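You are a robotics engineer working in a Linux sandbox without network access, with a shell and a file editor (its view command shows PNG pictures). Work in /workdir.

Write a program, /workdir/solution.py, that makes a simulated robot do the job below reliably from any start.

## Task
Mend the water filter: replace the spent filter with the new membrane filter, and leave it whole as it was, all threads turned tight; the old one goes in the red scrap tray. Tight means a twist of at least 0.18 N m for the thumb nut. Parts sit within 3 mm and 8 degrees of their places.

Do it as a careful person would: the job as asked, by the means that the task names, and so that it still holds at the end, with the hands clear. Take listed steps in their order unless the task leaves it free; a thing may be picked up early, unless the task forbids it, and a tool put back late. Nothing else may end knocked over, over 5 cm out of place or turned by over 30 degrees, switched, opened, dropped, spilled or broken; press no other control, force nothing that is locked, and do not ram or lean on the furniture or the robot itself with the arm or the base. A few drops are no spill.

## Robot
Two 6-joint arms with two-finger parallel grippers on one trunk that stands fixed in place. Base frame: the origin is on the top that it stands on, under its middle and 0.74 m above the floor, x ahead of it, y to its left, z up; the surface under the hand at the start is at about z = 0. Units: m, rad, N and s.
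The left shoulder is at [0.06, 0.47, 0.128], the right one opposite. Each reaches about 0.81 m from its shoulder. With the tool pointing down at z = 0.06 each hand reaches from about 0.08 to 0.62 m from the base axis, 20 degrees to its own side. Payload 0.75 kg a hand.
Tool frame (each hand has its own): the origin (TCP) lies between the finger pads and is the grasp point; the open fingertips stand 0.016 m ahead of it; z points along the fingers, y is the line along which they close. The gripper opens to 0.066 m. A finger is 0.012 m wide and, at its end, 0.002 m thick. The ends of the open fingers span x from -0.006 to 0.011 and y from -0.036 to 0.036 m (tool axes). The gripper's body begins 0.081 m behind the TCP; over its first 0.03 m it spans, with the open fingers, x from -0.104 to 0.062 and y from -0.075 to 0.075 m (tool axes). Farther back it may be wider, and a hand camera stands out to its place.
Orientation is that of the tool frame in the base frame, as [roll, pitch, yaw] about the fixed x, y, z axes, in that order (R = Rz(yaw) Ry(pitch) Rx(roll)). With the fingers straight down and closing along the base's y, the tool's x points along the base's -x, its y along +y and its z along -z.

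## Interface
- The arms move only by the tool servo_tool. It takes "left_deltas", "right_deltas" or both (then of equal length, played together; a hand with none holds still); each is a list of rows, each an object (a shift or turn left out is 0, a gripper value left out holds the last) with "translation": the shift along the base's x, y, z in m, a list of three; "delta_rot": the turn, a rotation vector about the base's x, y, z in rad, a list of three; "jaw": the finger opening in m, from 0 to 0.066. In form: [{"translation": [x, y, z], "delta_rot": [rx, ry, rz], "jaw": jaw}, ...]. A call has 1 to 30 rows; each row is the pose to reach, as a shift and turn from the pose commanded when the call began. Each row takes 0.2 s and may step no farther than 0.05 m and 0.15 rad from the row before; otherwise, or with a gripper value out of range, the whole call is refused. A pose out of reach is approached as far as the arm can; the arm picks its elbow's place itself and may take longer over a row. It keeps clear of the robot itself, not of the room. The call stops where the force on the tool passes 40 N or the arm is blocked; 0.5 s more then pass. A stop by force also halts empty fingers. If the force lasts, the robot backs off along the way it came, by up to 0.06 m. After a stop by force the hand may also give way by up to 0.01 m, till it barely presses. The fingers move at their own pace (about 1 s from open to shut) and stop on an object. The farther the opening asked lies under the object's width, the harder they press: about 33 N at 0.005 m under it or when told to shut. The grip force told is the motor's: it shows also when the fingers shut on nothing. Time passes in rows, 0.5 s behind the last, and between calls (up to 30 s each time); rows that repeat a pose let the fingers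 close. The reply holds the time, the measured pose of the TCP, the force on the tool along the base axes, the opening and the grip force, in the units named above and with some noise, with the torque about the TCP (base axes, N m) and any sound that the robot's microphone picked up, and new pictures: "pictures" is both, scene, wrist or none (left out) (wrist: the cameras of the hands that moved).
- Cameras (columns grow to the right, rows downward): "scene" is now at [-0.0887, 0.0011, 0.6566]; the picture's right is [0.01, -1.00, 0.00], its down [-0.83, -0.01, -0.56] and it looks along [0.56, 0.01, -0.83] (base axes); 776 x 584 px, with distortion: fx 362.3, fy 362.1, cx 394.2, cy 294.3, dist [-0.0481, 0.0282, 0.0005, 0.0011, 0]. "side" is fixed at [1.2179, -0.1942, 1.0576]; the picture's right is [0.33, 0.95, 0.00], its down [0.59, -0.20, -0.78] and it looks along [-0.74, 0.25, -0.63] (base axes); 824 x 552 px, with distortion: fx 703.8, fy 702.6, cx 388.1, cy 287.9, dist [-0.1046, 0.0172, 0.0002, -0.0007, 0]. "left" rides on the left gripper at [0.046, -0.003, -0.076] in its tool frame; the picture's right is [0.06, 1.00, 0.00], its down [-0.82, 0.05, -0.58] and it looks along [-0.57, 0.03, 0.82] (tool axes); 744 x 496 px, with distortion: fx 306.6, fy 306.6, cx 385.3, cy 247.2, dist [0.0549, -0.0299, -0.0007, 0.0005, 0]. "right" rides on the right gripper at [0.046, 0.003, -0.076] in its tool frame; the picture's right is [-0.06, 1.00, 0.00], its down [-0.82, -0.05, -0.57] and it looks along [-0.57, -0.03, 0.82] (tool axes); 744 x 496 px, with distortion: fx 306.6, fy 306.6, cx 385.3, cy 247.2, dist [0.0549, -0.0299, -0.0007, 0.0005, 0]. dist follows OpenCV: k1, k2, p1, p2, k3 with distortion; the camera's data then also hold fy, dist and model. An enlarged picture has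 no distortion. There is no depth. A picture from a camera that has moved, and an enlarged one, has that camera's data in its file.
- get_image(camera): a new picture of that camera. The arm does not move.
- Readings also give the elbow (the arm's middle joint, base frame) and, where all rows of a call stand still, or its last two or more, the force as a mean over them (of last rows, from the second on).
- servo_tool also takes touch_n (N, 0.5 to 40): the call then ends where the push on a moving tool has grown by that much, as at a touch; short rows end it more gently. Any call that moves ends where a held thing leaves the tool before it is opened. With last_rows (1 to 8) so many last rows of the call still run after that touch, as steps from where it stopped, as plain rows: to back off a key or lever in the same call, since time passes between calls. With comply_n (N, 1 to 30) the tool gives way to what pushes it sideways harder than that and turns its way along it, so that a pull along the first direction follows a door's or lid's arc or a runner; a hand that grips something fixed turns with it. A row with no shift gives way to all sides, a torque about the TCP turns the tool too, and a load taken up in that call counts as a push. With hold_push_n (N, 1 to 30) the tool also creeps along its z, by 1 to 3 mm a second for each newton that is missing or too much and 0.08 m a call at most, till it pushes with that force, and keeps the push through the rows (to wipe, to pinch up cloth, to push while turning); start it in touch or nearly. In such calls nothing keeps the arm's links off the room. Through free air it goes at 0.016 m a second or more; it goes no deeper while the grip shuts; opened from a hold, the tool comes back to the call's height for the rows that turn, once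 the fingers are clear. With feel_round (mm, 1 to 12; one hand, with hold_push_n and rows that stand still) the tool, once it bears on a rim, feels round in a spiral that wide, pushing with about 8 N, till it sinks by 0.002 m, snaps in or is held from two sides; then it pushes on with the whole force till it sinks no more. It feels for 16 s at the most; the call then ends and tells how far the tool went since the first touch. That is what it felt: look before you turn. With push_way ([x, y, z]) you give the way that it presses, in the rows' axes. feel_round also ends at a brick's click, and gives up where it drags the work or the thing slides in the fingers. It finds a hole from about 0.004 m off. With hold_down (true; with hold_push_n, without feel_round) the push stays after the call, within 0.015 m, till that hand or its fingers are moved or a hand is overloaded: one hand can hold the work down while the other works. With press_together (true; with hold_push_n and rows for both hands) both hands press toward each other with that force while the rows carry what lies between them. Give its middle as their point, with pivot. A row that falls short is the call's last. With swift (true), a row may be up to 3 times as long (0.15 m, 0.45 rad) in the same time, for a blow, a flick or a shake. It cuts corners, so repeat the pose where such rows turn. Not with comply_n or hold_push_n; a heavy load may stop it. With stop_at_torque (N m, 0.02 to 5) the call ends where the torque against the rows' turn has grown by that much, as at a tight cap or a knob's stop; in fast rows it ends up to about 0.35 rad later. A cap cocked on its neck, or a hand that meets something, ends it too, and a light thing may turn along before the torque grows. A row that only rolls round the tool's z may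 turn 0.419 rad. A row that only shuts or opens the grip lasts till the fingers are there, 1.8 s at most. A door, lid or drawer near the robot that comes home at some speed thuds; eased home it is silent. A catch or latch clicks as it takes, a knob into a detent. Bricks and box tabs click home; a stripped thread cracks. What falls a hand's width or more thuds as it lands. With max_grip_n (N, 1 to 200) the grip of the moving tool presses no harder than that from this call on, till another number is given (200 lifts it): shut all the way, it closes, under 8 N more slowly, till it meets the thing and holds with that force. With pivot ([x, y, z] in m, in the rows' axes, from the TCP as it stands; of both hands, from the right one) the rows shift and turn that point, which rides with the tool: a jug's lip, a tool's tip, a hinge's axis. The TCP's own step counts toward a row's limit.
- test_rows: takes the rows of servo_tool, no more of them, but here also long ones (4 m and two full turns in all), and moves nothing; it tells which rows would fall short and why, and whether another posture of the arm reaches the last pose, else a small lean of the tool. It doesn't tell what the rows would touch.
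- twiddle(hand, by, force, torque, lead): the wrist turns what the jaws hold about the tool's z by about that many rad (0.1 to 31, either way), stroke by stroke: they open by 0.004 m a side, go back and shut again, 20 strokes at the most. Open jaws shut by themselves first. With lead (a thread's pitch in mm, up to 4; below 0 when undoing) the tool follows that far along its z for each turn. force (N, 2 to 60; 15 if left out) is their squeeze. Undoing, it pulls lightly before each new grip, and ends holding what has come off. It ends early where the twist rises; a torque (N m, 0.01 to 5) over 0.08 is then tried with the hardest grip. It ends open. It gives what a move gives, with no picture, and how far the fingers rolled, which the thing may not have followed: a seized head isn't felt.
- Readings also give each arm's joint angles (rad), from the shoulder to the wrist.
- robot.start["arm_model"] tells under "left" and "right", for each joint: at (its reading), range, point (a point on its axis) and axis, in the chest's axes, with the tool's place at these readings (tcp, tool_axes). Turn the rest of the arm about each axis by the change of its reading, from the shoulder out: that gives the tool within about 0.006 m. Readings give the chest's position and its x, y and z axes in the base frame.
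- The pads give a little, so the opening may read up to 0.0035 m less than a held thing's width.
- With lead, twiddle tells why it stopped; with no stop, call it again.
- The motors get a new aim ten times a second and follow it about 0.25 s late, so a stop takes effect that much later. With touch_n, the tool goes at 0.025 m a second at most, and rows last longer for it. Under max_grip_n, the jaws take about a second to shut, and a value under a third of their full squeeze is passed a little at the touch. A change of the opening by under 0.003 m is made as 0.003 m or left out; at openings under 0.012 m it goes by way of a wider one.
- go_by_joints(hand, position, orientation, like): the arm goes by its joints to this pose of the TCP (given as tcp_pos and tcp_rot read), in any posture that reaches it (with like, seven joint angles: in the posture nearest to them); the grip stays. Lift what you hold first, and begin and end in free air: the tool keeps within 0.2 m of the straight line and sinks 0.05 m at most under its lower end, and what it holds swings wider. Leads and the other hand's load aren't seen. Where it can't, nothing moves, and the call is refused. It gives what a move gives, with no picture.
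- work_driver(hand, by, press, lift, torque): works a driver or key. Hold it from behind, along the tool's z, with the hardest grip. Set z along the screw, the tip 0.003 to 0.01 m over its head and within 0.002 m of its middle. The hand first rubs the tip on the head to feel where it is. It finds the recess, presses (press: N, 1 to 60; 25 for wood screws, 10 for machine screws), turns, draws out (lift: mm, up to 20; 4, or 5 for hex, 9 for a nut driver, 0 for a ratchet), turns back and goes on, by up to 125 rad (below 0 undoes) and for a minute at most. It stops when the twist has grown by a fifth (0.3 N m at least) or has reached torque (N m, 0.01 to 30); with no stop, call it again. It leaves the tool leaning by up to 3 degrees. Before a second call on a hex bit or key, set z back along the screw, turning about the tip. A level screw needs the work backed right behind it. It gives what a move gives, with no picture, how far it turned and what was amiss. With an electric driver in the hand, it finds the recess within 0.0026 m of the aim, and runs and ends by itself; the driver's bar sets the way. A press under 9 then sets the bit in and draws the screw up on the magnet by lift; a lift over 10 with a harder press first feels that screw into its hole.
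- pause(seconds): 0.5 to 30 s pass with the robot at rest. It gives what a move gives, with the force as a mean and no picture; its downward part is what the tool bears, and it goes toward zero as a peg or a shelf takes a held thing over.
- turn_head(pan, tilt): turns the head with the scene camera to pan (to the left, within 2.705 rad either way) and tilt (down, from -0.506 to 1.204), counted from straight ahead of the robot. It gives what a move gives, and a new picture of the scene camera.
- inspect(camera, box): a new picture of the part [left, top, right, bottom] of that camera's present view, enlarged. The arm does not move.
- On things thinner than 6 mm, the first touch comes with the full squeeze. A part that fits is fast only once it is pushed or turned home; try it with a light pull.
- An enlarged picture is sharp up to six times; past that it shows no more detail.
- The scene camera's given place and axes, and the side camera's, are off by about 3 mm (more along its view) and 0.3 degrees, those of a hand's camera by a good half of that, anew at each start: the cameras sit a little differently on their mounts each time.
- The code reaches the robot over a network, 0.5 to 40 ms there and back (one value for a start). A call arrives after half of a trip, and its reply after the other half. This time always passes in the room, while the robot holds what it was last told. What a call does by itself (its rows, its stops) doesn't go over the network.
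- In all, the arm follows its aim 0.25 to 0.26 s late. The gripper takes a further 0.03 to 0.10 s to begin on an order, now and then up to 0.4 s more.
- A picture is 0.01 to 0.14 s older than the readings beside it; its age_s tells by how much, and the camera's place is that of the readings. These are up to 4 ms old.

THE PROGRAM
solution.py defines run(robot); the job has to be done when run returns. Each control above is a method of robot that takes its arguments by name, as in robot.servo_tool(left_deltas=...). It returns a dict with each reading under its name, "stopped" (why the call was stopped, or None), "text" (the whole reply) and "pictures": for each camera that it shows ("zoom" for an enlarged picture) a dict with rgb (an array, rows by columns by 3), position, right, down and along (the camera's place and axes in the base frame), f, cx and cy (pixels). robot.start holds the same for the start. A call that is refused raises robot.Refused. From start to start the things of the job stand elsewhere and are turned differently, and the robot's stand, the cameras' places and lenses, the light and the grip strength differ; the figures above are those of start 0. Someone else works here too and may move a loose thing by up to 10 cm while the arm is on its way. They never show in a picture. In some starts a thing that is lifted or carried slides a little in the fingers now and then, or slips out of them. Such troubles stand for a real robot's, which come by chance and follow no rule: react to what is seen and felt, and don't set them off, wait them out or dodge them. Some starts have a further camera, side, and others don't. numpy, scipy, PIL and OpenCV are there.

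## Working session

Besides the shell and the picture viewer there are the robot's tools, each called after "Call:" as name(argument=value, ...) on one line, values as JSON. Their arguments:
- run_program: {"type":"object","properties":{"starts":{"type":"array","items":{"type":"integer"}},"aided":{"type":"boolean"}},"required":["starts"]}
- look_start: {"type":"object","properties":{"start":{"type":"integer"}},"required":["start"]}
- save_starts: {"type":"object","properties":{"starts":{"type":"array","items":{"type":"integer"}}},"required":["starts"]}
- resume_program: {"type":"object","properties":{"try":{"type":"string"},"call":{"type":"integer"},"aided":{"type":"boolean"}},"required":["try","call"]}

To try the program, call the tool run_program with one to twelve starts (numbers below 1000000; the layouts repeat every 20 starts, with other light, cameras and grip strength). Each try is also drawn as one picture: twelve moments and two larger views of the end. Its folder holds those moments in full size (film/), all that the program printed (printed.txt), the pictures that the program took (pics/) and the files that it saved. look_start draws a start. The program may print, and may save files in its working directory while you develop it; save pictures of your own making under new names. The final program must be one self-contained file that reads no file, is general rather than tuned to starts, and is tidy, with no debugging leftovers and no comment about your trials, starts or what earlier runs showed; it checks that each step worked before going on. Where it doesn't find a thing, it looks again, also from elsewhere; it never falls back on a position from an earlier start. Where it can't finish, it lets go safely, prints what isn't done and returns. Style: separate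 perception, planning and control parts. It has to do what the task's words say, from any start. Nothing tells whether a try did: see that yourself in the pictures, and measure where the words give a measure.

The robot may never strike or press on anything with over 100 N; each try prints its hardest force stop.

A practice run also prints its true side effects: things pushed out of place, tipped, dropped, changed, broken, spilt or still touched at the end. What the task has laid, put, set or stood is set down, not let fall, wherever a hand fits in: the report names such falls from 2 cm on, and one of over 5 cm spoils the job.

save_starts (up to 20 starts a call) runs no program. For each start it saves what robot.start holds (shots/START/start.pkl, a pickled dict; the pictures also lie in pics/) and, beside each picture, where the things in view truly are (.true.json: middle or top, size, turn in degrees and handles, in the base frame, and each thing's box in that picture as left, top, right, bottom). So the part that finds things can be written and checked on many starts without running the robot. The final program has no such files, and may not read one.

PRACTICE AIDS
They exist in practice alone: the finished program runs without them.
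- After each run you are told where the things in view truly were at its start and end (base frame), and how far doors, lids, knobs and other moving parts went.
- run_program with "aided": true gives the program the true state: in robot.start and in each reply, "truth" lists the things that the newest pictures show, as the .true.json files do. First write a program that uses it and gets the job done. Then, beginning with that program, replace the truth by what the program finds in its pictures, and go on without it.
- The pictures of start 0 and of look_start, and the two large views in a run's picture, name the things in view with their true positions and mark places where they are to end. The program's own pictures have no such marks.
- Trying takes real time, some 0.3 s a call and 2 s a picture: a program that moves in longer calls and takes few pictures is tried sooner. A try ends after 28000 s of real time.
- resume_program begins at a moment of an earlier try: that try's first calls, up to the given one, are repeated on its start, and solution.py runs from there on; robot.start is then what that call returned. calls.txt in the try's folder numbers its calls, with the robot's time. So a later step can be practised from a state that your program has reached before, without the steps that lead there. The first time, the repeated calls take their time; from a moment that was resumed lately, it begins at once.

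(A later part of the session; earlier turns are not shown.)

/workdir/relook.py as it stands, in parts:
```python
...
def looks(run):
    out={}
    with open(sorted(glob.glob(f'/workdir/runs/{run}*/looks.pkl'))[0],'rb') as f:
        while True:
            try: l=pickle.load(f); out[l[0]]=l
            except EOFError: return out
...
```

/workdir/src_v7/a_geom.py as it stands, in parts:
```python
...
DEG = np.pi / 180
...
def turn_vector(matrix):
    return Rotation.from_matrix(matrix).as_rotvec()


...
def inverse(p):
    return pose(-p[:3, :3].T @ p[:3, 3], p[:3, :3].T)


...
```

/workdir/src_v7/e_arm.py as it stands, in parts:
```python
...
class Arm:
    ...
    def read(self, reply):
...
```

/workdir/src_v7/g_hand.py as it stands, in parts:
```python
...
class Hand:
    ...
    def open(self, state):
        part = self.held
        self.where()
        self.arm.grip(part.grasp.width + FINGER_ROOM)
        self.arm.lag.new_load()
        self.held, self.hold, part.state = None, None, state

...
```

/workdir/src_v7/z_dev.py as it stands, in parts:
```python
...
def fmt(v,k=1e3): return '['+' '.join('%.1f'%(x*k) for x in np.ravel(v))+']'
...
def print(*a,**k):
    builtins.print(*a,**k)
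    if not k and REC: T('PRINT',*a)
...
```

```bash
cd /workdir; grep -n "=====" runs/019_start2113/trace.txt | head; sed -n 1,25p runs/019_start2113/trace.txt | cut -c1-220; awk '/===== 3/,0' runs/019_start2113/trace.txt | head -70 | cut -c1-230
```

```text
1:#0 t0 ===== 0 look the kit over
16:#18 t32 ===== 1 pull the right pipe link off
43:#43 t64 ===== 2 pull the left pipe link off
72:#70 t104 ===== 3 unscrew the left thumb nut
#0 t0 ===== 0 look the kit over
#1 t0    find True loose scrap tray err[-0.6 -0.5 -0.5] z9.0 tilt 0.0/0 yaw -0.1/0
#2 t0 l look True 0.86/804 corr [1.5 2.4 8.6][0.4 0.3 -0.2] |
#4 t3 r look True 0.82/716 corr [3.1 -4.2 -0.1][-1.1 1.7 -2.9] |
#6 t9 l go [1.0 260.3 286.2] miss [-0.7 -0.3 -0.2][-0.0 0.0 -0.1] q [ 0.79 -0.19  1.61 -0.    1.71 -0.78] lean 0
#7 t9 l look True 0.84/855 corr [-0.2 6.2 -0.2][0.1 0.1 0.1] |
#8 t15 l go [-32.1 373.4 299.9] miss [0.6 0.2 0.1][-0.0 0.1 -0.1] q [ 0.52 -0.48  1.82 -0.    1.79  0.52] lean 0
#9 t15 l look True 0.79/395 corr [2.0 -1.7 -1.1][-0.0 0.1 0.0] |
#10 t20 r go [-2.0 -260.2 286.2] miss [1.3 0.2 -0.2][0.1 0.1 0.2] q [ 0.8  -0.21  1.61 -0.02  1.71 -0.83] lean 0
#11 t20 r look True 0.94/845 corr [1.6 -0.5 -1.1][0.2 -0.0 -0.1] |
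#12 t25 r go [-31.6 -366.8 299.9] miss [-0.1 0.7 0.1][-0.0 -0.1 -0.2] q [ 0.52 -0.49  1.79 -0.02  1.81  0.46] lean 0
#13 t25 r look True 0.87/347 corr [2.2 0.8 -1.2][0.0 -0.0 -0.0] |
#15 t25    find True loose scrap tray:-
#17 t25    find True loose new filter:-
#17 t25    label +-0 new filter:-
#18 t32 ===== 1 pull the right pipe link off
#19 t37 r go [0.3 -60.2 230.2] miss [-0.4 -0.3 -0.2][0.2 -0.1 0.1] q [ 1.11  0.35  1.08 -0.02  1.69 -0.52] lean 0
#20 t37 r look True 0.98/793 corr [0.6 0.8 0.1][-0.1 -0.0 0.1] | right pipe link err[-0.1 0.2 -0.1] z157.9 tilt 0.0/0 yaw -0.1/0 0.95/134;
#21 t38 r move [0.5 -59.8 210.4] miss [-0.6 -0.8 1.5][0.1 0.1 -0.1]
#22 t38 r look True 0.98/792 corr [-0.1 0.1 0.0][-0.0 0.1 -0.0] | right pipe link err[-0.2 0.3 -0.1] z157.9 tilt 0.0/0 yaw -0.1/0 0.97/156;
#22 t38 r settle [-0.7 -0.7 1.5][0.1 0.1 -0.0] -> [-0.7 -0.7 1.5][0.1 0.1 -0.0]
#23 t40 r move [-0.0 -60.5 185.1] miss [-0.1 0.0 -0.1][0.0 0.1 0.0]
#23 t40 r settle [-0.1 0.0 -0.1][0.0 0.1 0.0] -> [-0.1 0.0 -0.1][0.0 0.1 0.0]
#25 t42 r grip (0,) moved [-0.2 -0.1 -0.6][-0.0 0.0 -0.0] w 0.0114
#26 t43      !! servo_tool None pop
#70 t104 ===== 3 unscrew the left thumb nut
#71 t110 l go [0.9 149.7 223.0] miss [-0.6 0.3 -0.3][-0.2 0.1 0.1] q [ 1.    0.09  1.5  -0.    1.54  1.  ] lean 0
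#72 t110 l look True 0.82/701 corr [-0.4 -0.9 -0.4][-0.0 -0.0 -0.0] | left thumb nut err[0.4 0.1 -0.2] z157.3 tilt 0.0/0 0.79/44;
#73 t111 l move [-0.7 149.9 194.7] miss [0.9 0.1 -0.4][0.1 0.1 -0.1]
#74 t111 l look True 0.80/652 corr [0.1 -0.1 -0.2][0.0 0.0 -0.0] | left thumb nut err[0.5 0.0 -0.0] z157.5 tilt 0.0/0 0.83/70;
#74 t111 l settle [0.8 0.2 0.0][0.0 0.1 -0.0] -> [0.8 0.2 0.0][0.0 0.1 -0.0]
#75 t112 l move [-0.1 149.1 181.3] miss [0.2 0.8 -3.4][0.2 0.1 -0.0]
#83 t120 l settle [0.2 0.9 -3.4][0.2 0.1 -0.0] -> [0.2 0.6 -3.4][-0.1 0.2 0.1]
#91 t127 l settle [0.1 0.6 -3.4][-0.1 0.2 0.0] -> [0.0 0.8 -3.5][0.1 -0.0 -0.1]
#92 t131 l wind 2.90 lag 7.9 Tz 0.08 twist 0.046 moved [6.5 3.5 0.2] [6.7 152.6 181.7] w 0.0456
#93 t131 l look True 0.85/768 corr [0.5 -1.2 0.3][0.1 -0.1 0.1] | left thumb nut err[0.3 -0.1 0.3] z157.8 tilt 0.0/0 0.74/68;
#101 t138 l settle [-7.2 -1.5 -3.6][-0.0 -0.0 0.0] -> [-2.0 -1.1 -3.3][0.0 0.1 -0.5]
#102 t138 l look True 0.86/773 corr [0.0 0.1 0.5][0.0 0.0 -0.0] | left thumb nut err[0.1 -0.2 0.6] z158.1 tilt 0.0/0 0.77/78;
#110 t146 l settle [-2.3 -1.3 -3.5][-0.0 0.1 0.0] -> [-1.7 -0.9 -3.4][-0.2 0.0 -0.3]
#112 t148 l grip (0,) moved [0.4 0.2 0.2][0.1 -0.3 -0.1] w 0.0281
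#113 t151 l wind -2.90 lag -11.9 Tz -0.05 twist -0.118 moved [0.3 -1.3 0.7] [2.4 149.8 182.8] w 0.0281
#114 t152 l push 5.0 moved [-0.1 -0.0 0.0][-0.0 -0.0 -0.0] [2.3 149.8 182.8] F [4.9, -1.4, -5.2] w 0.0281
#116 t154 l grip (0.045399999999999996,) moved [-0.0 0.0 -0.0][0.0 0.0 -0.0] w 0.0452
#118 t156 l settle [-2.4 0.2 -3.1][-0.1 0.5 0.0] -> [0.3 -0.4 0.6][-0.5 -0.7 0.6]
#119 t160 l wind 2.90 lag 23.8 Tz 0.32 twist 0.245 moved [0.3 -1.4 4.6] [0.0 149.0 183.7] w 0.0452
#120 t160 l look False 0.27/241 corr [0.0 0.0 0.0][0.0 0.0 0.0] | left thumb nut err[46.9 -0.1 -6.3] z159.2 tilt 0.0/16 0.01/1;
#128 t170 l settle [0.0 1.2 -4.0][1.1 -0.3 -0.0] -> [-1.7 -0.2 -3.4][-0.2 -0.5 -1.7]
#130 t172 l grip (0,) moved [0.8 -0.9 -0.1][-0.2 -0.2 0.1] w 0.0
#132 t174 l grip (0.045399999999999996,) moved [9.5 8.6 0.5][1.0 -0.8 0.5] w 0.0441
#132 t174 PRINT While trying to unscrew the left thumb nut: the left thumb nut is not in the fingers.
#133 t175 l move [5.3 157.9 226.0] miss [6.2 -0.7 2.6][-0.4 -0.6 0.7]
#135 t187 l go [-31.7 374.0 297.7] miss [-0.1 -0.1 2.3][-0.4 -0.9 0.5] q [ 0.51 -0.48  1.82  0.    1.8   0.5 ] lean 1
#138 t187    find True fitted left thumb nut:-
#138 t187    recovered
#139 t192 l go [-1.7 147.2 218.8] miss [0.9 3.0 4.9][-0.4 -0.7 0.8] q [1.   0.1  1.51 0.01 1.54 0.99] lean 1
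#140 t192 l look True 0.81/642 corr [1.3 0.1 -0.5][-0.1 0.1 0.0] | left thumb nut err[1.7 0.9 -0.1] z158.4 tilt 0.0/0 0.86/57;
#141 t194 l move [-2.4 149.8 197.7] miss [1.5 0.2 -2.3][0.3 0.0 0.3]
#142 t194 l look True 0.79/630 corr [0.2 0.1 -0.1][-0.0 0.1 -0.0] | left thumb nut err[1.8 0.9 0.2] z158.7 tilt 0.0/0 0.82/69;
#142 t194 l settle [1.4 0.1 -2.0][0.3 -0.1 0.3] -> [1.4 0.1 -2.0][0.3 -0.1 0.3]
#143 t195 l move [-2.0 149.5 181.5] miss [1.2 0.6 -2.4][-0.1 -0.3 0.1]
#151 t203 l settle [1.2 0.6 -2.4][-0.1 -0.3 0.1] -> [1.0 0.7 -2.5][-0.3 0.2 0.4]
#159 t210 l settle [0.5 0.7 -2.5][-0.3 0.2 0.0] -> [0.3 0.6 -2.5][-0.4 0.1 0.2]
#160 t213 l wind 2.90 lag 4.5 Tz 0.06 twist 0.014 moved [6.8 2.8 0.3] [5.2 152.2 181.9] w 0.0456
#161 t213 l look True 0.84/736 corr [1.0 -0.6 0.2][0.1 0.2 0.0] | left thumb nut err[1.0 0.5 0.4] z158.9 tilt 0.0/0 0.82/75;
#169 t221 l settle [-7.4 -1.5 -2.8][-0.6 -0.0 -0.0] -> [-1.1 0.8 -2.3][-0.1 -0.4 0.1]
#170 t221 l look True 0.86/750 corr [0.2 -0.0 0.3][0.1 -0.0 0.0] | left thumb nut err[1.1 0.3 0.6] z159.1 tilt 0.0/0 0.84/84;
#178 t228 l settle [-1.2 0.9 -2.3][-0.1 -0.4 0.0] -> [-1.0 0.7 -2.1][-0.2 -0.5 0.2]
#180 t230 l grip (0,) moved [2.0 1.2 0.4][0.1 -0.1 0.1] w 0.0285
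#181 t234 l wind -2.90 lag -15.8 Tz -0.07 twist -0.152 moved [-0.1 -1.3 1.0] [2.2 149.2 183.1] w 0.0285
#182 t235 l push 5.0 moved [-0.1 0.0 -0.0][-0.0 -0.0 0.1] [2.1 149.2 183.1] F [4.2, -7.3, -2.8] w 0.0285
#184 t237 l grip (0.045399999999999996,) moved [0.0 0.0 -0.1][-0.0 0.0 -0.0] w 0.0456
#185 t238 l settle [-2.9 0.7 -2.3][-0.2 -0.3 0.0] -> [-1.4 0.4 -0.9][-0.3 -0.3 0.2]
#186 t242 l wind 2.90 lag 25.0 Tz 0.38 twist 0.277 moved [6.3 -1.9 4.0] [6.9 147.7 185.6] w 0.046
#187 t242 l look False 0.30/267 corr [0.0 0.0 0.0][0.0 0.0 0.0] | left thumb nut err[38.4 1.0 -6.3] z160.2 tilt 0.0/13 0.00/0;
#195 t251 l settle [-7.9 2.5 -4.8][1.1 0.6 -0.0] -> [-2.7 0.2 -4.6][0.2 0.2 -3.7]
#196 t251 l look False 0.26/237 corr [0.0 0.0 0.0][0.0 0.0 0.0] | left thumb nut err[41.4 -0.0 -6.3] z160.2 tilt 0.0/14 0.00/0;
#203 t260      !! servo_tool stopped in row 2 (left hand): the force on the tool passed its limit at 40 N (the readings are from after the stop); the commanded pose is now the measured one None
#203 t260 PRINT While trying to unscrew the left thumb nut: the left arm was stopped in row 2 (left hand): the force on the tool passed its limit at 40 N (the readings are from after the stop); the commanded pose is now the measur
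#204 t261 l move [3.5 147.4 234.3] miss [2.3 4.2 -4.8][0.5 -0.1 1.2]
#208 t274 l go [-31.6 371.4 284.5] miss [0.5 1.7 15.5][-2.1 -4.1 0.8] q [ 0.51 -0.45  1.85  0.    1.81  0.5 ] lean 5
#209 t274    recovered
#210 t277 l go [-6.8 146.6 199.1] miss [3.9 3.3 26.6][-3.7 -2.8 0.8] q [1.02 0.13 1.54 0.01 1.54 1.  ] lean 5
#211 t277 l look True 0.81/569 corr [1.1 -0.2 -0.2][-0.1 0.1 -0.0] | left thumb nut err[0.7 -0.1 1.0] z160.5 tilt 0.0/0 0.81/67;
#212 t278 l move [-5.4 150.4 182.9] miss [2.9 -0.6 14.6][-2.0 -1.6 0.3]
#213 t278 l look True 0.77/537 corr [0.2 0.0 -0.0][-0.0 0.1 0.0] | left thumb nut err[0.9 -0.1 1.1] z160.6 tilt 0.0/0 0.77/70;
#217 t282 l settle [3.1 -1.0 14.6][-2.0 -1.7 0.3] -> [1.4 -0.4 2.0][-0.4 -0.3 0.3]
#218 t282 l look True 0.79/621 corr [0.4 0.0 -0.0][0.1 0.1 -0.0] | left thumb nut err[1.0 -0.3 1.0] z160.5 tilt 0.0/0 0.79/69;
#218 t282 l settle [1.0 -0.6 2.0][-0.4 -0.4 0.2] -> [1.0 -0.6 2.0][-0.4 -0.4 0.2]
#219 t284      !! servo_tool stopped in row 4 (left hand): the force on the tool passed its limit at 43 N (the readings are from after the stop); the commanded pose is now the measured one None
#219 t284 PRINT While trying to unscrew the left thumb nut: the left arm was stopped in row 4 (left hand): the force on the tool passed its limit at 43 N (the readings are from after the stop); the commanded pose is now the measur
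#220 t285 l move [-8.6 149.6 237.9] miss [3.6 1.6 -10.5][1.1 0.6 0.0]
#223 t290 l go [-32.4 374.2 293.2] miss [2.3 -2.1 6.8][-1.1 -1.6 0.5] q [ 0.51 -0.48  1.84 -0.01  1.81  0.5 ] lean 2
#224 t290    recovered
#225 t293 l go [-5.5 144.4 209.1] miss [3.0 5.4 16.9][-2.4 -1.7 1.0] q [1.02 0.11 1.52 0.   1.55 1.  ] lean 3
#226 t293 l look True 0.77/559 corr [1.0 -0.2 -0.3][-0.1 0.1 -0.0] | left thumb nut err[0.9 -0.3 1.0] z160.5 tilt 0.0/0 0.76/57;
```

```bash
cd /workdir; cat src/d_scene.py; cat relook.py
```

```text
# ======================================================================================
# Perception: the scene, with where each thing is believed to be
# ======================================================================================

FITTED, LOOSE, HELD, LOST = "fitted", "loose", "held", "lost"
STANDING = np.eye(4)
SIDES = {"left": 1, "right": -1}

# Where a part is pinched, above its underside, and how wide it is there; how much deeper the middle
# of the pads goes; and whether it is a level pipe there, which can also be taken from the side
Grasp = collections.namedtuple("Grasp", "height width depth pipe", defaults=(0.0, False))
# The height at which a part begins to enter its seat, how far to the side it may then be,
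# and how far from its middle its two openings are
Entry = collections.namedtuple("Entry", "height play span")


class Part(Body):
    """A thing that can move. 'seat' is its place in the rack's frame. 'rests' are the ways it
    can lie on a flat top, each with the turn after which it looks the same (0: any turn).
    'lay_by' is the spot, in the rack's frame, near which it is best put aside."""

    def __init__(self, name, solids, material, rests, seat=None, grasp=None, entry=None, lay_by=None):
        super().__init__(name, solids)
        self.material, self.rests, self.seat = material, rests, seat
        self.grasp, self.entry, self.lay_by = grasp, entry, lay_by
        self.state = LOST if seat is None else FITTED
        self.points = self.skin()
        low, high = self.points.min(0), self.points.max(0)
        self.middle, self.size = (low + high) / 2, float(np.median(high - low))
        self.round = rests[0][1] == 0

    @property
    def centre(self):
        return apply(self.place, self.middle)

    @property
    def tilt(self):
        return angle_between(self.place[:3, 2], EZ)

    @property
    def stands(self):
        return self.tilt < 20 * DEG

    def level(self, way):
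        """The height of the opening that is the last to get anywhere on the way up (1) or down (-1)."""
        return self.place[2, 3] - way * abs(self.place[2, 1]) * self.entry.span

    def stand_in(self, place):
        """A twin of the part at a place where it is going to be."""
        twin = copy.copy(self)
        twin.place = place
        return twin

    def core(self):
        """Some points just under the surface where that has the part's own colour, and its normals there."""
        points = np.vstack([solid.skin() for solid in self.solids if solid.material == self.material])
        low, high = self.solids[0].label or (np.inf, np.inf)
        points = points[(points[:, 2] < low) | (points[:, 2] > high)]
        points = points[np.random.default_rng(0).permutation(len(points))[:100]]
        body = Body(self.name, self.solids)
        normals = unit(np.array([body.distance(points + MM * axis) - body.distance(points - MM * axis)
                                 for axis in np.eye(3)]).T)
        return points - 2 * MM * normals, normals


def on_its_side(axis, height):
    return pose((0, 0, height), turn(axis * np.pi / 2))


def new_filter(name, colour, seat=None, lay_by=(-0.08, 0.17, 0)):
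    rests = [(STANDING, 0), (on_its_side(EY, FILTER_RADIUS), 2 * np.pi)]
    return Part(name, filter_solids(colour), colour, rests, seat, Grasp(0.138, 2 * NIPPLE_RADIUS),
                Entry(BASE_TOP, 2 * MM, 0), lay_by)


def level_freedom(members, position, shift, spin=0.0):
    return Freedom(members, pose(position), [shift, shift, 0, 0, 0, spin])


def camera_freedom(view):
    """A fixed camera may be a little off its told place."""
    spread, error = np.repeat([3 * MM, 0.3 * DEG], 3), inverse(view.told) @ view.place
    freedom = Freedom([view], view.place, spread)
    freedom.moved = np.r_[error[:3, 3], turn_vector(error[:3, :3])] / spread
    return freedom


class Scene:
    def __init__(self):
        self.board = Body("board", board_solids())
        self.rack = Body("rack", rack_solids())
        self.tray = Part("scrap tray", tray_solids(), "red", [(STANDING, np.pi)])
        self.fresh = new_filter("new filter", FRESH, lay_by=(-0.065, -0.30, 0))
        self.bar = Part("clamp bar", bar_solids(), "steel", [(STANDING, np.pi)], pose((0, 0, BAR_Z)),
                        Grasp(0.0085, BAR_SIZE[0]), Entry(STUD_TOP, 1.2 * MM, STUD_Y), (-0.12, -0.035, 0))
        self.studs, self.nuts, self.links = {}, {}, {}
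        for side, sign in SIDES.items():
            self.studs[side] = Part(f"{side} stud", stud_solids(), "screw", [(STANDING, 0)],
                                    pose((0, sign * STUD_Y, BAR_Z)))
            self.nuts[side] = Part(f"{side} thumb nut", nut_solids(), "black",
                                   [(STANDING, 0), (on_its_side(EY, NUT_RADIUS), np.pi)],
                                   pose((0, sign * STUD_Y, NUT_Z)), Grasp(0.0115, 2 * NUT_RADIUS),
                                   Entry(STUD_TOP, 1.3 * MM, 0), (0.03, sign * 0.41, 0))
            self.links[side] = Part(f"{side} pipe link", link_solids(), "white",
                                    [(STANDING, np.pi), (on_its_side(EY, 0.0125), 2 * np.pi)],
                                    pose((0, sign * PITCH, LINK_Z)), Grasp(PIPE_Z, 2 * PIPE_RADIUS, 0.0076, True),
                                    Entry(FOOT_Z + FILTER_HEIGHT, 1.3 * MM, PITCH / 2), (-0.13, sign * 0.23 - 0.035, 0))
        self.filters = [new_filter("spent filter" if colour == SPENT else f"{colour} filter", colour, np.eye(4))
                        for colour in FITTED_COLOURS]
        self.spent = self.filters[FITTED_COLOURS.index(SPENT)]
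        self.parts = [self.tray, self.fresh, self.bar, *self.filters,
                      *self.studs.values(), *self.nuts.values(), *self.links.values()]
        self.stock(FITTED_COLOURS)
        for part in self.assembly()[1:]:
            part.place = self.seat_of(part)
        self.rack_doubt = 3 * MM
        self.label_votes = np.zeros(180)
        self.arms = []

    def stock(self, colours):
        """Gives the filters their slots, from left to right."""
        self.filters.sort(key=lambda part: colours.index(part.material))
        for part, y in zip(self.filters, SLOT_YS):
            part.seat = pose((0, y, FOOT_Z))
            part.place = self.seat_of(part)
        self.fresh.seat = self.spent.seat

    def put_rack(self, place):
        step = place @ inverse(self.rack.place)
        for body in self.assembly():
            body.place = tidied(step @ body.place)

    def seat_of(self, part):
        return self.rack.place @ part.seat

    def assembly(self):
        return [self.rack] + [part for part in self.parts if part.state == FITTED]

    def bodies(self, without=()):
        things = [self.board, self.rack] + [part for part in self.parts if part.state != LOST]
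        return [thing for thing in things if thing not in without]

    def screens(self, without=None):
        """The robot's hands and the foot of its mast, which hide what is behind them."""
        return [Body("mast", mast_foot_solids())] + [Body("hand", gripper_solids() + finger_solids(arm.width), arm.pose)
                                                     for arm in self.arms if arm is not without]

    def loose(self):
        return [part for part in self.parts if part.state == LOOSE]

    def ring(self):
        return Body("ring", self.board.solids[-1:], self.board.place)

    def in_slots(self):
        """The filters that are in the rack, from left to right."""
        return [self.fresh if part is self.spent and self.fresh.state == FITTED else part for part in self.filters]

    def mat_margin(self, points):
        """How far points lie inside the mat's edge."""
        return np.min(MAT_SIZE / 2 - np.abs(apply(inverse(self.board.place), points)[..., :2]), axis=-1)

    def rack_freedom(self, doubt):
        return level_freedom(self.assembly(), self.rack.place[:3, 3], doubt, doubt / STUD_Y)

    def engaged(self, part):
        """Whether a part is on or in its seat, with all its openings."""
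        return norm((part.place - self.seat_of(part))[:2, 3]) < 5 * MM and part.level(-1) < part.entry.height - 2 * MM

    def has_room(self, part):
        """Whether a loose part at most grazes the other things; the board's ring and the tray are hollow."""
        others = self.bodies([part, self.board, self.tray] + [self.spent] * (part is self.tray))
        return all(np.mean(body.distance(apply(part.place, part.points)) < -4 * MM) < 0.02 for body in others)

    def in_tray(self, part):
        return bool(np.all(np.abs(apply(inverse(self.tray.place), part.centre)[:2]) < np.array(TRAY_SIZE[:2]) / 2))

    def mat_in(self, view):
        """Rough places of the board's blue mat in a picture of the whole table; either end of it may be hidden."""
        cells = grid(np.arange(0.0, 0.8, 0.004), np.arange(-0.7, 0.7, 0.004), [MAT_TOP]).reshape(350, 200, 3)
        pixels = view.pixels_of(cells)
        blueness = likeness(view.features(view.colours(pixels)), MATERIAL["mat"]) * view.contains(pixels)
        places = []
        for least in (0.5, 0.25, 0.1):
            blue = cv2.morphologyEx((blueness > least).astype(np.uint8), cv2.MORPH_OPEN, np.ones((4, 4)))
            count, labels, sizes, _ = cv2.connectedComponentsWithStats(cv2.dilate(blue, np.ones((5, 5))))
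            if count > 1:
                patch = cells[(labels == 1 + np.argmax(sizes[1:, -1])) & (blue > 0)]
                (x, y), sides, angle = cv2.minAreaRect(patch[:, :2].astype(np.float32))
                middle = upright((x, y, 0), wrapped(4 * angle * DEG) / 4)
                places += [middle @ pose(EY * end * (MAT_SIZE[1] - max(sides)) / 2) for end in (0, 1, -1)]
        return places

    def find_board(self, view):
        """Puts the board where it fits a picture of the whole table best: near its last place, or on the blue."""
        trials = []
        for self.board.place in [self.board.place] + self.mat_in(view):
            view.place = view.told
            freedoms = [camera_freedom(view), level_freedom([self.board], self.board.place[:3, 3], 0.02, 0.05)]
            count = agreement(fit([(view, [self.board])], freedoms, (24, 12, 6)), [self.board])[1]
            trials.append((count, Layout([view, self.board])))
        max(trials, key=lambda trial: trial[0])[1].restore()

    def survey(self, view):
        """Finds the board and the rack in a picture of the whole table, and tells whether it did."""
        before = Layout([self.board] + self.assembly())
        self.find_board(view)
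        board, eye = self.board.place, view.place
        for spot in sorted(grid(*[np.arange(-3, 4) * 0.04] * 2, [0]), key=norm):
            self.board.place, view.place = board, eye
            self.put_rack(board @ pose(spot))
            for doubt, reaches in ((0.03, (24, 12, 6)), (0.005, (6, 3))):
                freedoms = [camera_freedom(view), level_freedom([self.board], board[:3, 3], 0.005, 0.02)]
                outlines = fit([(view, self.bodies())], freedoms + [self.rack_freedom(doubt)], reaches)
                if self.spent.state == FITTED:
                    self.stock(self.colours_in_rack(view))
            if agreement(outlines, [self.board])[0] > 0.35 and agreement(outlines, self.assembly())[0] > 0.5:
                self.rack_doubt = 3 * MM
                return True
        before.restore()
        return False

    def register(self, view):
        """Corrects the place of a fixed camera by what it shows, and gives the outlines in it."""
        return fit([(view, self.bodies())], [camera_freedom(view)], (12, 6, 3))

    def colours_in_rack(self, view):
        angle, z = grid(np.arange(24) * np.pi / 12, [0.024, 0.030, 0.106, 0.112]).T
        ring = np.c_[FILTER_RADIUS * np.cos(angle), FILTER_RADIUS * np.sin(angle), z]
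        suits = []
        for part in self.filters:
            features, shown = shown_colours(view, self.bodies(), apply(part.place, ring))
            suits.append([likeness(features[shown], MATERIAL[colour]).sum() for colour in FITTED_COLOURS])
        return [FITTED_COLOURS[index] for index in linear_sum_assignment(suits, maximize=True)[1]]

    def candidates(self, evidence, part, around, reach, count):
        """Resting places of a part, within reach of a point, at which its colour shows; best first."""
        step = max(min(part.size / 5, 0.012), reach / 45)
        span = np.arange(-reach, reach + step, step)
        spots = grid(around[0] + span, around[1] + span, [0.0])
        spots = spots[apply(inverse(self.board.place), spots)[:, 0] < MAT_SIZE[0] / 2 + 0.03]
        spots[:, 2] = MAT_TOP * (self.mat_margin(spots) > 0)
        found = []
        points, normals = part.core()
        for rest, period in part.rests:
            for yaw in np.arange(-period / 2, period / 2 + 0.01, 15 * DEG):
                place = upright((0, 0, 0), yaw) @ rest
                place = shifted(place, -apply(place, part.middle) * (1, 1, 0))
                score = evidence.score(spots[:, None] + apply(place, points), normals @ place[:3, :3].T, part.size)
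                for _ in range(3):
                    best = np.argmax(score)
                    found.append((score[best], shifted(place, spots[best]), spots[best], id(rest)))
                    score[norm(spots - spots[best]) < part.size] = -1
        chosen = []
        for trial in sorted(found, key=lambda trial: -trial[0]):
            if trial[0] > 0.04 and all(norm(trial[2] - c[2]) > part.size or trial[3] != c[3] for c in chosen):
                chosen.append(trial)
        return [trial[1] for trial in chosen[:count]]

    def find(self, view, part):
        """Searches a picture for a part: in its seat, near its last place and all over the table.
        Tells whether it is there."""
        bodies = self.bodies([part]) + self.screens() + [part]
        evidence = Evidence(view, bodies[:-1], part.material)
        trials = [(place, LOOSE) for around, reach in ((part.centre, 0.15), (self.board.place[:3, 3], 0.45))
                  for place in self.candidates(evidence, part, around, reach, 4)]
        if part.seat is not None and not any(other.seat is part.seat for other in self.assembly()[1:]):
            trials.append((self.seat_of(part), FITTED))
        best = (0.0, part.place, part.state)
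        for part.place, state in trials:
            scale = view.focal[0] / norm(part.centre - view.place[:3, 3])
            for doubt in (0.012, 0.006):
                freedom = level_freedom([part], part.centre, doubt, 12 * doubt)
                if state == FITTED:
                    freedom = Freedom([part], part.place, [0.5 * MM, 0.5 * MM, doubt / 2, 0, 0, 0])
                sweep(view, bodies, freedom, min(2.5 * doubt * scale, 50), [part])
            share, count = agreement(fit([(view, bodies)], [freedom], (6, 3), [part]), [part])
            framed = view.contains(view.pixels_of(apply(part.place, part.points))).mean() > 0.8
            if share > 0.62 and count >= 12 and framed and (state == FITTED or self.has_room(part)):
                best = max(best, (share * count ** 0.3, part.place, state), key=lambda trial: trial[0])
        score, part.place, part.state = best
        return score > 0

    def read_label(self, view):
        """Adds what a picture shows of the new filter's label, and turns the filter's frame so that
        the label faces its -x. Tells how uncertain that turn still is."""
        angles = np.arange(180) * 2 * DEG
        z, angle = grid(np.linspace(*LABEL_HEIGHTS, 9)[1:-1], angles).T
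        out = np.c_[np.cos(angle), np.sin(angle), 0 * z]
        points = apply(self.fresh.place, out * FILTER_RADIUS + np.outer(z, EZ))
        features, shown = shown_colours(view, self.bodies() + self.screens(), points)
        eye = apply(inverse(self.fresh.place), view.place[:3, 3]) * (1, 1, 0)
        facing = np.clip(np.sum(unit(eye - out * FILTER_RADIUS) * out, axis=1) - 0.3, 0, 0.5)
        yellow = np.clip((features[:, 0] - features[:, 1] - 0.25) / 0.3, 0, 1)
        sharpness = view.focal[0] / norm(self.fresh.centre - view.place[:3, 3]) / 500
        self.label_votes += np.mean(((1 - 2 * yellow) * facing * shown).reshape(180, -1), axis=1) * sharpness
        label = np.where(np.abs(wrapped(angles - np.pi)) < LABEL_HALF_ANGLE, 1.0, -1.0)
        scores = np.array([np.roll(label, shift) @ self.label_votes for shift in range(180)])
        best = int(np.argmax(scores))
        self.fresh.place = self.fresh.place @ upright((0, 0, 0), angles[best])
        self.label_votes = np.roll(self.label_votes, -best)
        return float(np.abs(wrapped(angles[scores > scores[best] - 0.6] - angles[best])).max())


Fit = collections.namedtuple("Fit", "count share rack_share outlines layout cover surprising")


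class Sighting:
    """The search for where a hand was when it took a picture. 'riders' move with it, the fingers first;
    'doubt' is the covariance of its expected pose; free() gives the freedoms of parts that may be a little off."""

    def __init__(self, scene, view, bodies, riders, doubt, free):
        self.scene, self.view, self.bodies, self.free = scene, view, bodies, free
        self.fingers, self.riders = riders[0], [view] + riders
        self.fixed = [body for body in bodies if body not in riders]
        self.spread = 1.5 * np.linalg.cholesky(doubt)
        self.expected = Layout([view] + bodies)
        self.best = None

    def move_hand(self, step):
        for rider in self.riders:
            rider.place = tidied(step @ rider.place)

    def refine(self, spread, rack_doubt, surprising=False):
        """Fits everything from where it now is, and keeps the result if it is clearly the best so far."""
        scene, hand = self.scene, Freedom(self.riders, pose(self.fingers.place[:3, 3]), spread)
        reaches = (24, 12, 6, 3) if norm(hand.spread[:3]).max() > 2 * MM else (12, 6, 3)
        outlines = fit([(self.view, self.bodies)], [hand, scene.rack_freedom(rack_doubt), *self.free()], reaches)
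        share, count = agreement(outlines, self.fixed)
        if self.best is None or count > 1.05 * self.best.count + 10:
            rack_hits = on_edges(outlines, scene.assembly())
            self.best = Fit(count, share, rack_hits.mean() if len(rack_hits) > 40 else 1.0, outlines,
                            Layout([self.view] + self.bodies), hand.cover, surprising)

    def near_expected(self, widening):
        self.expected.restore()
        spin = widening * norm(self.spread[3:]).max()
        if spin > 0.8 * DEG:
            self.move_hand(coarse_turn(self.view, self.bodies, min(2.5 * spin, 9 * DEG)) @ inverse(self.view.place))
        self.refine(widening * self.spread, widening * self.scene.rack_doubt, widening > 1)

    def guesses(self):
        """Tries one guess after the other. The rack's long edges tell little about a shift along it."""
        yield self.near_expected(1)
        self.best.layout.restore()
        sweep(self.view, self.bodies, self.scene.rack_freedom(2.5 * MM), 20, self.scene.assembly())
        yield self.refine(self.spread, 0.5 * MM)
        yield self.near_expected(3)
        self.best.layout.restore()
        tool = self.fingers.place
        for distance in np.array([6, -6, 12, -12, 18, -18]) * MM:
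            self.expected.restore()
            self.move_hand(shifted(tool, self.scene.rack.place[:3, 1] * distance) @ inverse(self.fingers.place))
            yield self.refine(np.repeat([4 * MM, 1 * DEG], 3), self.scene.rack_doubt, surprising=True)

    def search(self):
        """Puts all things where the picture shows them and gives that fit; None if it is not as expected."""
        for _ in self.guesses():
            if self.best.share > 0.5 and self.best.rack_share > 0.7:
                break
        believed = self.best.share > 0.5 and self.best.count > 50
        (self.best.layout if believed else self.expected).restore()
        return self.best if believed else None
"""relook.py RUN N [N...]: redo the logged looks with the present code and draw them"""
import sys,os,pickle,glob
import numpy as np
from PIL import Image
np.set_printoptions(precision=2,suppress=True,linewidth=200)
src=''.join(open(f'/workdir/{os.environ.get("SRC","src")}/{f}.py').read() for f in 'a_geom b_kit c_vision d_scene e_arm f_plan g_hand h_job z_dev'.split())
exec(compile(src,'src','exec'))
D={}; exec(open('/workdir/dev.py').read(),D); loadlog,pic,tile=D['loadlog'],D['pic'],D['tile']
D.update({k:v for k,v in globals().items() if k in('Outline','cast','apply','inverse')}); draw=D['draw']
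class Fake:
    Refused=Exception
    def __init__(s,L):
        s.start=dict(L[0][4]); s.start['pictures']={c:pic(L[0][4],c) for c in L[0][4]['pictures']}
def looks(run):
    out={}
    with open(sorted(glob.glob(f'/workdir/runs/{run}*/looks.pkl'))[0],'rb') as f:
        while True:
            try: l=pickle.load(f); out[l[0]]=l
            except EOFError: return out
def setup(run):
    L=loadlog(run); number=run.split('start')[1].split('_')[0]
    F=Fake(L)
    if 'arm_model' not in F.start or F.start['clock']>0.5: F.start=pickle.load(open(f'/workdir/ck/{number}.start','rb'))
    return {l[0]:l for l in L},looks(run),F
def prepare(ctx,n):
    L,K,F=ctx; _,side,names,st=K[n]; job=Job(F); restore(job,st); h=job.hands[side]
    return job,h,View(pic(L[n][4]),h.camera.gains) if 'v6' not in os.environ.get('SRC','') else View(pic(L[n][4])),[p for p in job.scene.parts if p.name in names]
if __name__=='__main__':
    ctx=setup(sys.argv[1]); ims=[]
    for n in map(int,sys.argv[2:]):
        job,h,view,parts=prepare(ctx,n); pre=h.arm.pose
        ok=h.locate(view,parts); print(n,ok,fpose(difference(h.arm.pose,pre)),[(b.name,)+agreement(h.outlines,[b]) for b in job.scene.bodies() if agreement(h.outlines,[b])[1]])
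        ims.append(draw(view,job.scene.bodies()+[h.fingers],scale=1))
    tile(ims,min(2,len(ims)),'/workdir/v/relook.png')
```

```bash
cd /workdir; export OMP_NUM_THREADS=1; cat > t63.py <<'E'
import sys; sys.argv=sys.argv[:1]
exec(open('relook.py').read().split("if __name__")[0])
rows=[]
for d in sorted(glob.glob('runs/01[1-9]_start*')):
    if not os.path.exists(d+'/looks.pkl'): continue
    K=looks(os.path.basename(d)); 
    st=K[max(K)][3]
    out=[]
    for side in('left','right'):
        e=st[side]['hand']
        if 'told_mount' not in e: continue
        m=inverse(e['told_mount'])@e['mount']
        out.append(side[0]+' '+fmt((e['mount']-e['told_mount'])[:3,3])+fmt(turn_vector(m[:3,:3]),1/DEG))
    builtins.print(os.path.basename(d),*out)
E
python3 t63.py
```

```text
011_start40
011_start41
011_start42
011_start43
011_start44
011_start45
011_start46
011_start47
011_start48
011_start49
011_start50
011_start57
012_start52
012_start53
012_start54
012_start55
012_start56
012_start58
012_start59
012_start60
012_start64
012_start67
012_start68
012_start77
013_start56
014_start51
014_start61
014_start62
014_start63
014_start65
014_start66
014_start69
014_start70
014_start73
014_start74
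014_start76
014_start97
018_start78 l [-0.4 0.0 -0.1][-0.1 0.1 0.2] r [-1.8 -1.0 3.7][0.1 -0.1 0.3]
018_start79 l [-2.9 0.5 1.9][0.0 0.1 -0.0] r [-0.1 0.3 1.7][0.1 -0.2 -0.1]
018_start80 l [1.6 -1.1 -2.1][0.0 0.1 0.2] r [1.0 -2.0 1.3][-0.0 -0.2 -0.1]
018_start81 l [-0.8 0.1 -0.5][-0.1 0.1 -0.1] r [-1.8 -0.1 1.2][0.1 -0.2 -0.1]
018_start82 l [-0.1 -2.2 -0.3][0.1 0.0 0.0] r [1.6 -1.2 -2.2][0.0 -0.1 0.1]
018_start83 l [3.4 -0.1 0.4][0.1 0.1 -0.1] r [2.7 -0.7 -2.6][0.0 -0.2 0.1]
018_start84 l [0.4 -0.0 1.2][0.0 0.2 -0.3] r [1.8 -0.1 -3.9][-0.1 -0.1 0.0]
018_start85 l [-0.5 -0.5 1.1][0.0 0.1 -0.0] r [-2.3 3.7 3.3][0.2 0.0 0.1]
018_start86 l [1.3 -0.0 1.1][0.1 0.1 -0.0] r [-0.1 0.2 -2.1][0.1 -0.1 -0.0]
018_start87 l [-0.4 -1.6 -2.9][-0.0 0.1 -0.1] r [1.1 1.4 -0.3][0.0 0.0 0.0]
018_start88 l [0.6 -1.1 0.4][0.1 0.1 0.1] r [-0.6 0.4 1.1][-0.1 0.0 -0.1]
018_start89 l [-1.8 -0.9 2.6][0.0 0.2 -0.1] r [-0.8 0.0 2.3][-0.0 -0.1 0.0]
019_start2100 l [2.5 0.6 -2.0][0.1 0.2 -0.1] r [-1.0 1.1 4.1][-0.0 0.1 0.1]
019_start2101 l [1.7 0.8 2.4][0.0 0.1 0.0] r [2.5 -1.5 0.8][0.0 -0.2 -0.0]
019_start2102 l [0.9 -0.1 3.5][-0.0 0.2 0.1] r [-1.8 1.3 0.4][0.0 -0.1 -0.0]
019_start2103 l [-0.5 -0.6 -1.3][-0.0 0.0 0.0] r [-2.0 -0.9 0.9][-0.1 -0.2 0.1]
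019_start2104 l [2.3 1.3 0.8][0.0 0.2 0.0] r [0.4 0.1 -0.7][0.0 -0.1 -0.0]
019_start2105 l [2.4 -1.6 1.4][0.0 0.0 -0.0] r [3.8 -2.1 -3.8][-0.1 -0.2 0.1]
019_start2112 l [0.9 -1.3 -0.7][-0.0 0.1 0.0] r [-0.5 2.3 1.5][-0.0 -0.0 0.1]
019_start2113 l [0.8 -0.6 6.3][0.1 0.0 0.0] r [-1.2 0.7 0.6][-0.0 -0.1 0.1]
019_start2114 l [-1.9 -0.4 3.5][-0.0 0.0 0.1] r [3.5 1.4 -1.1][-0.0 -0.1 -0.1]
019_start2115 l [1.2 0.9 0.3][0.1 0.1 0.0] r [0.5 -0.2 -0.7][-0.0 -0.1 -0.0]
019_start2116 l [-0.4 -1.6 1.3][0.1 0.1 -0.0] r [-2.1 -0.1 4.1][0.1 -0.0 0.1]
019_start2117 l [-1.2 1.3 -0.3][0.1 0.2 -0.0] r [0.1 -0.8 0.5][-0.0 0.0 0.0]
```

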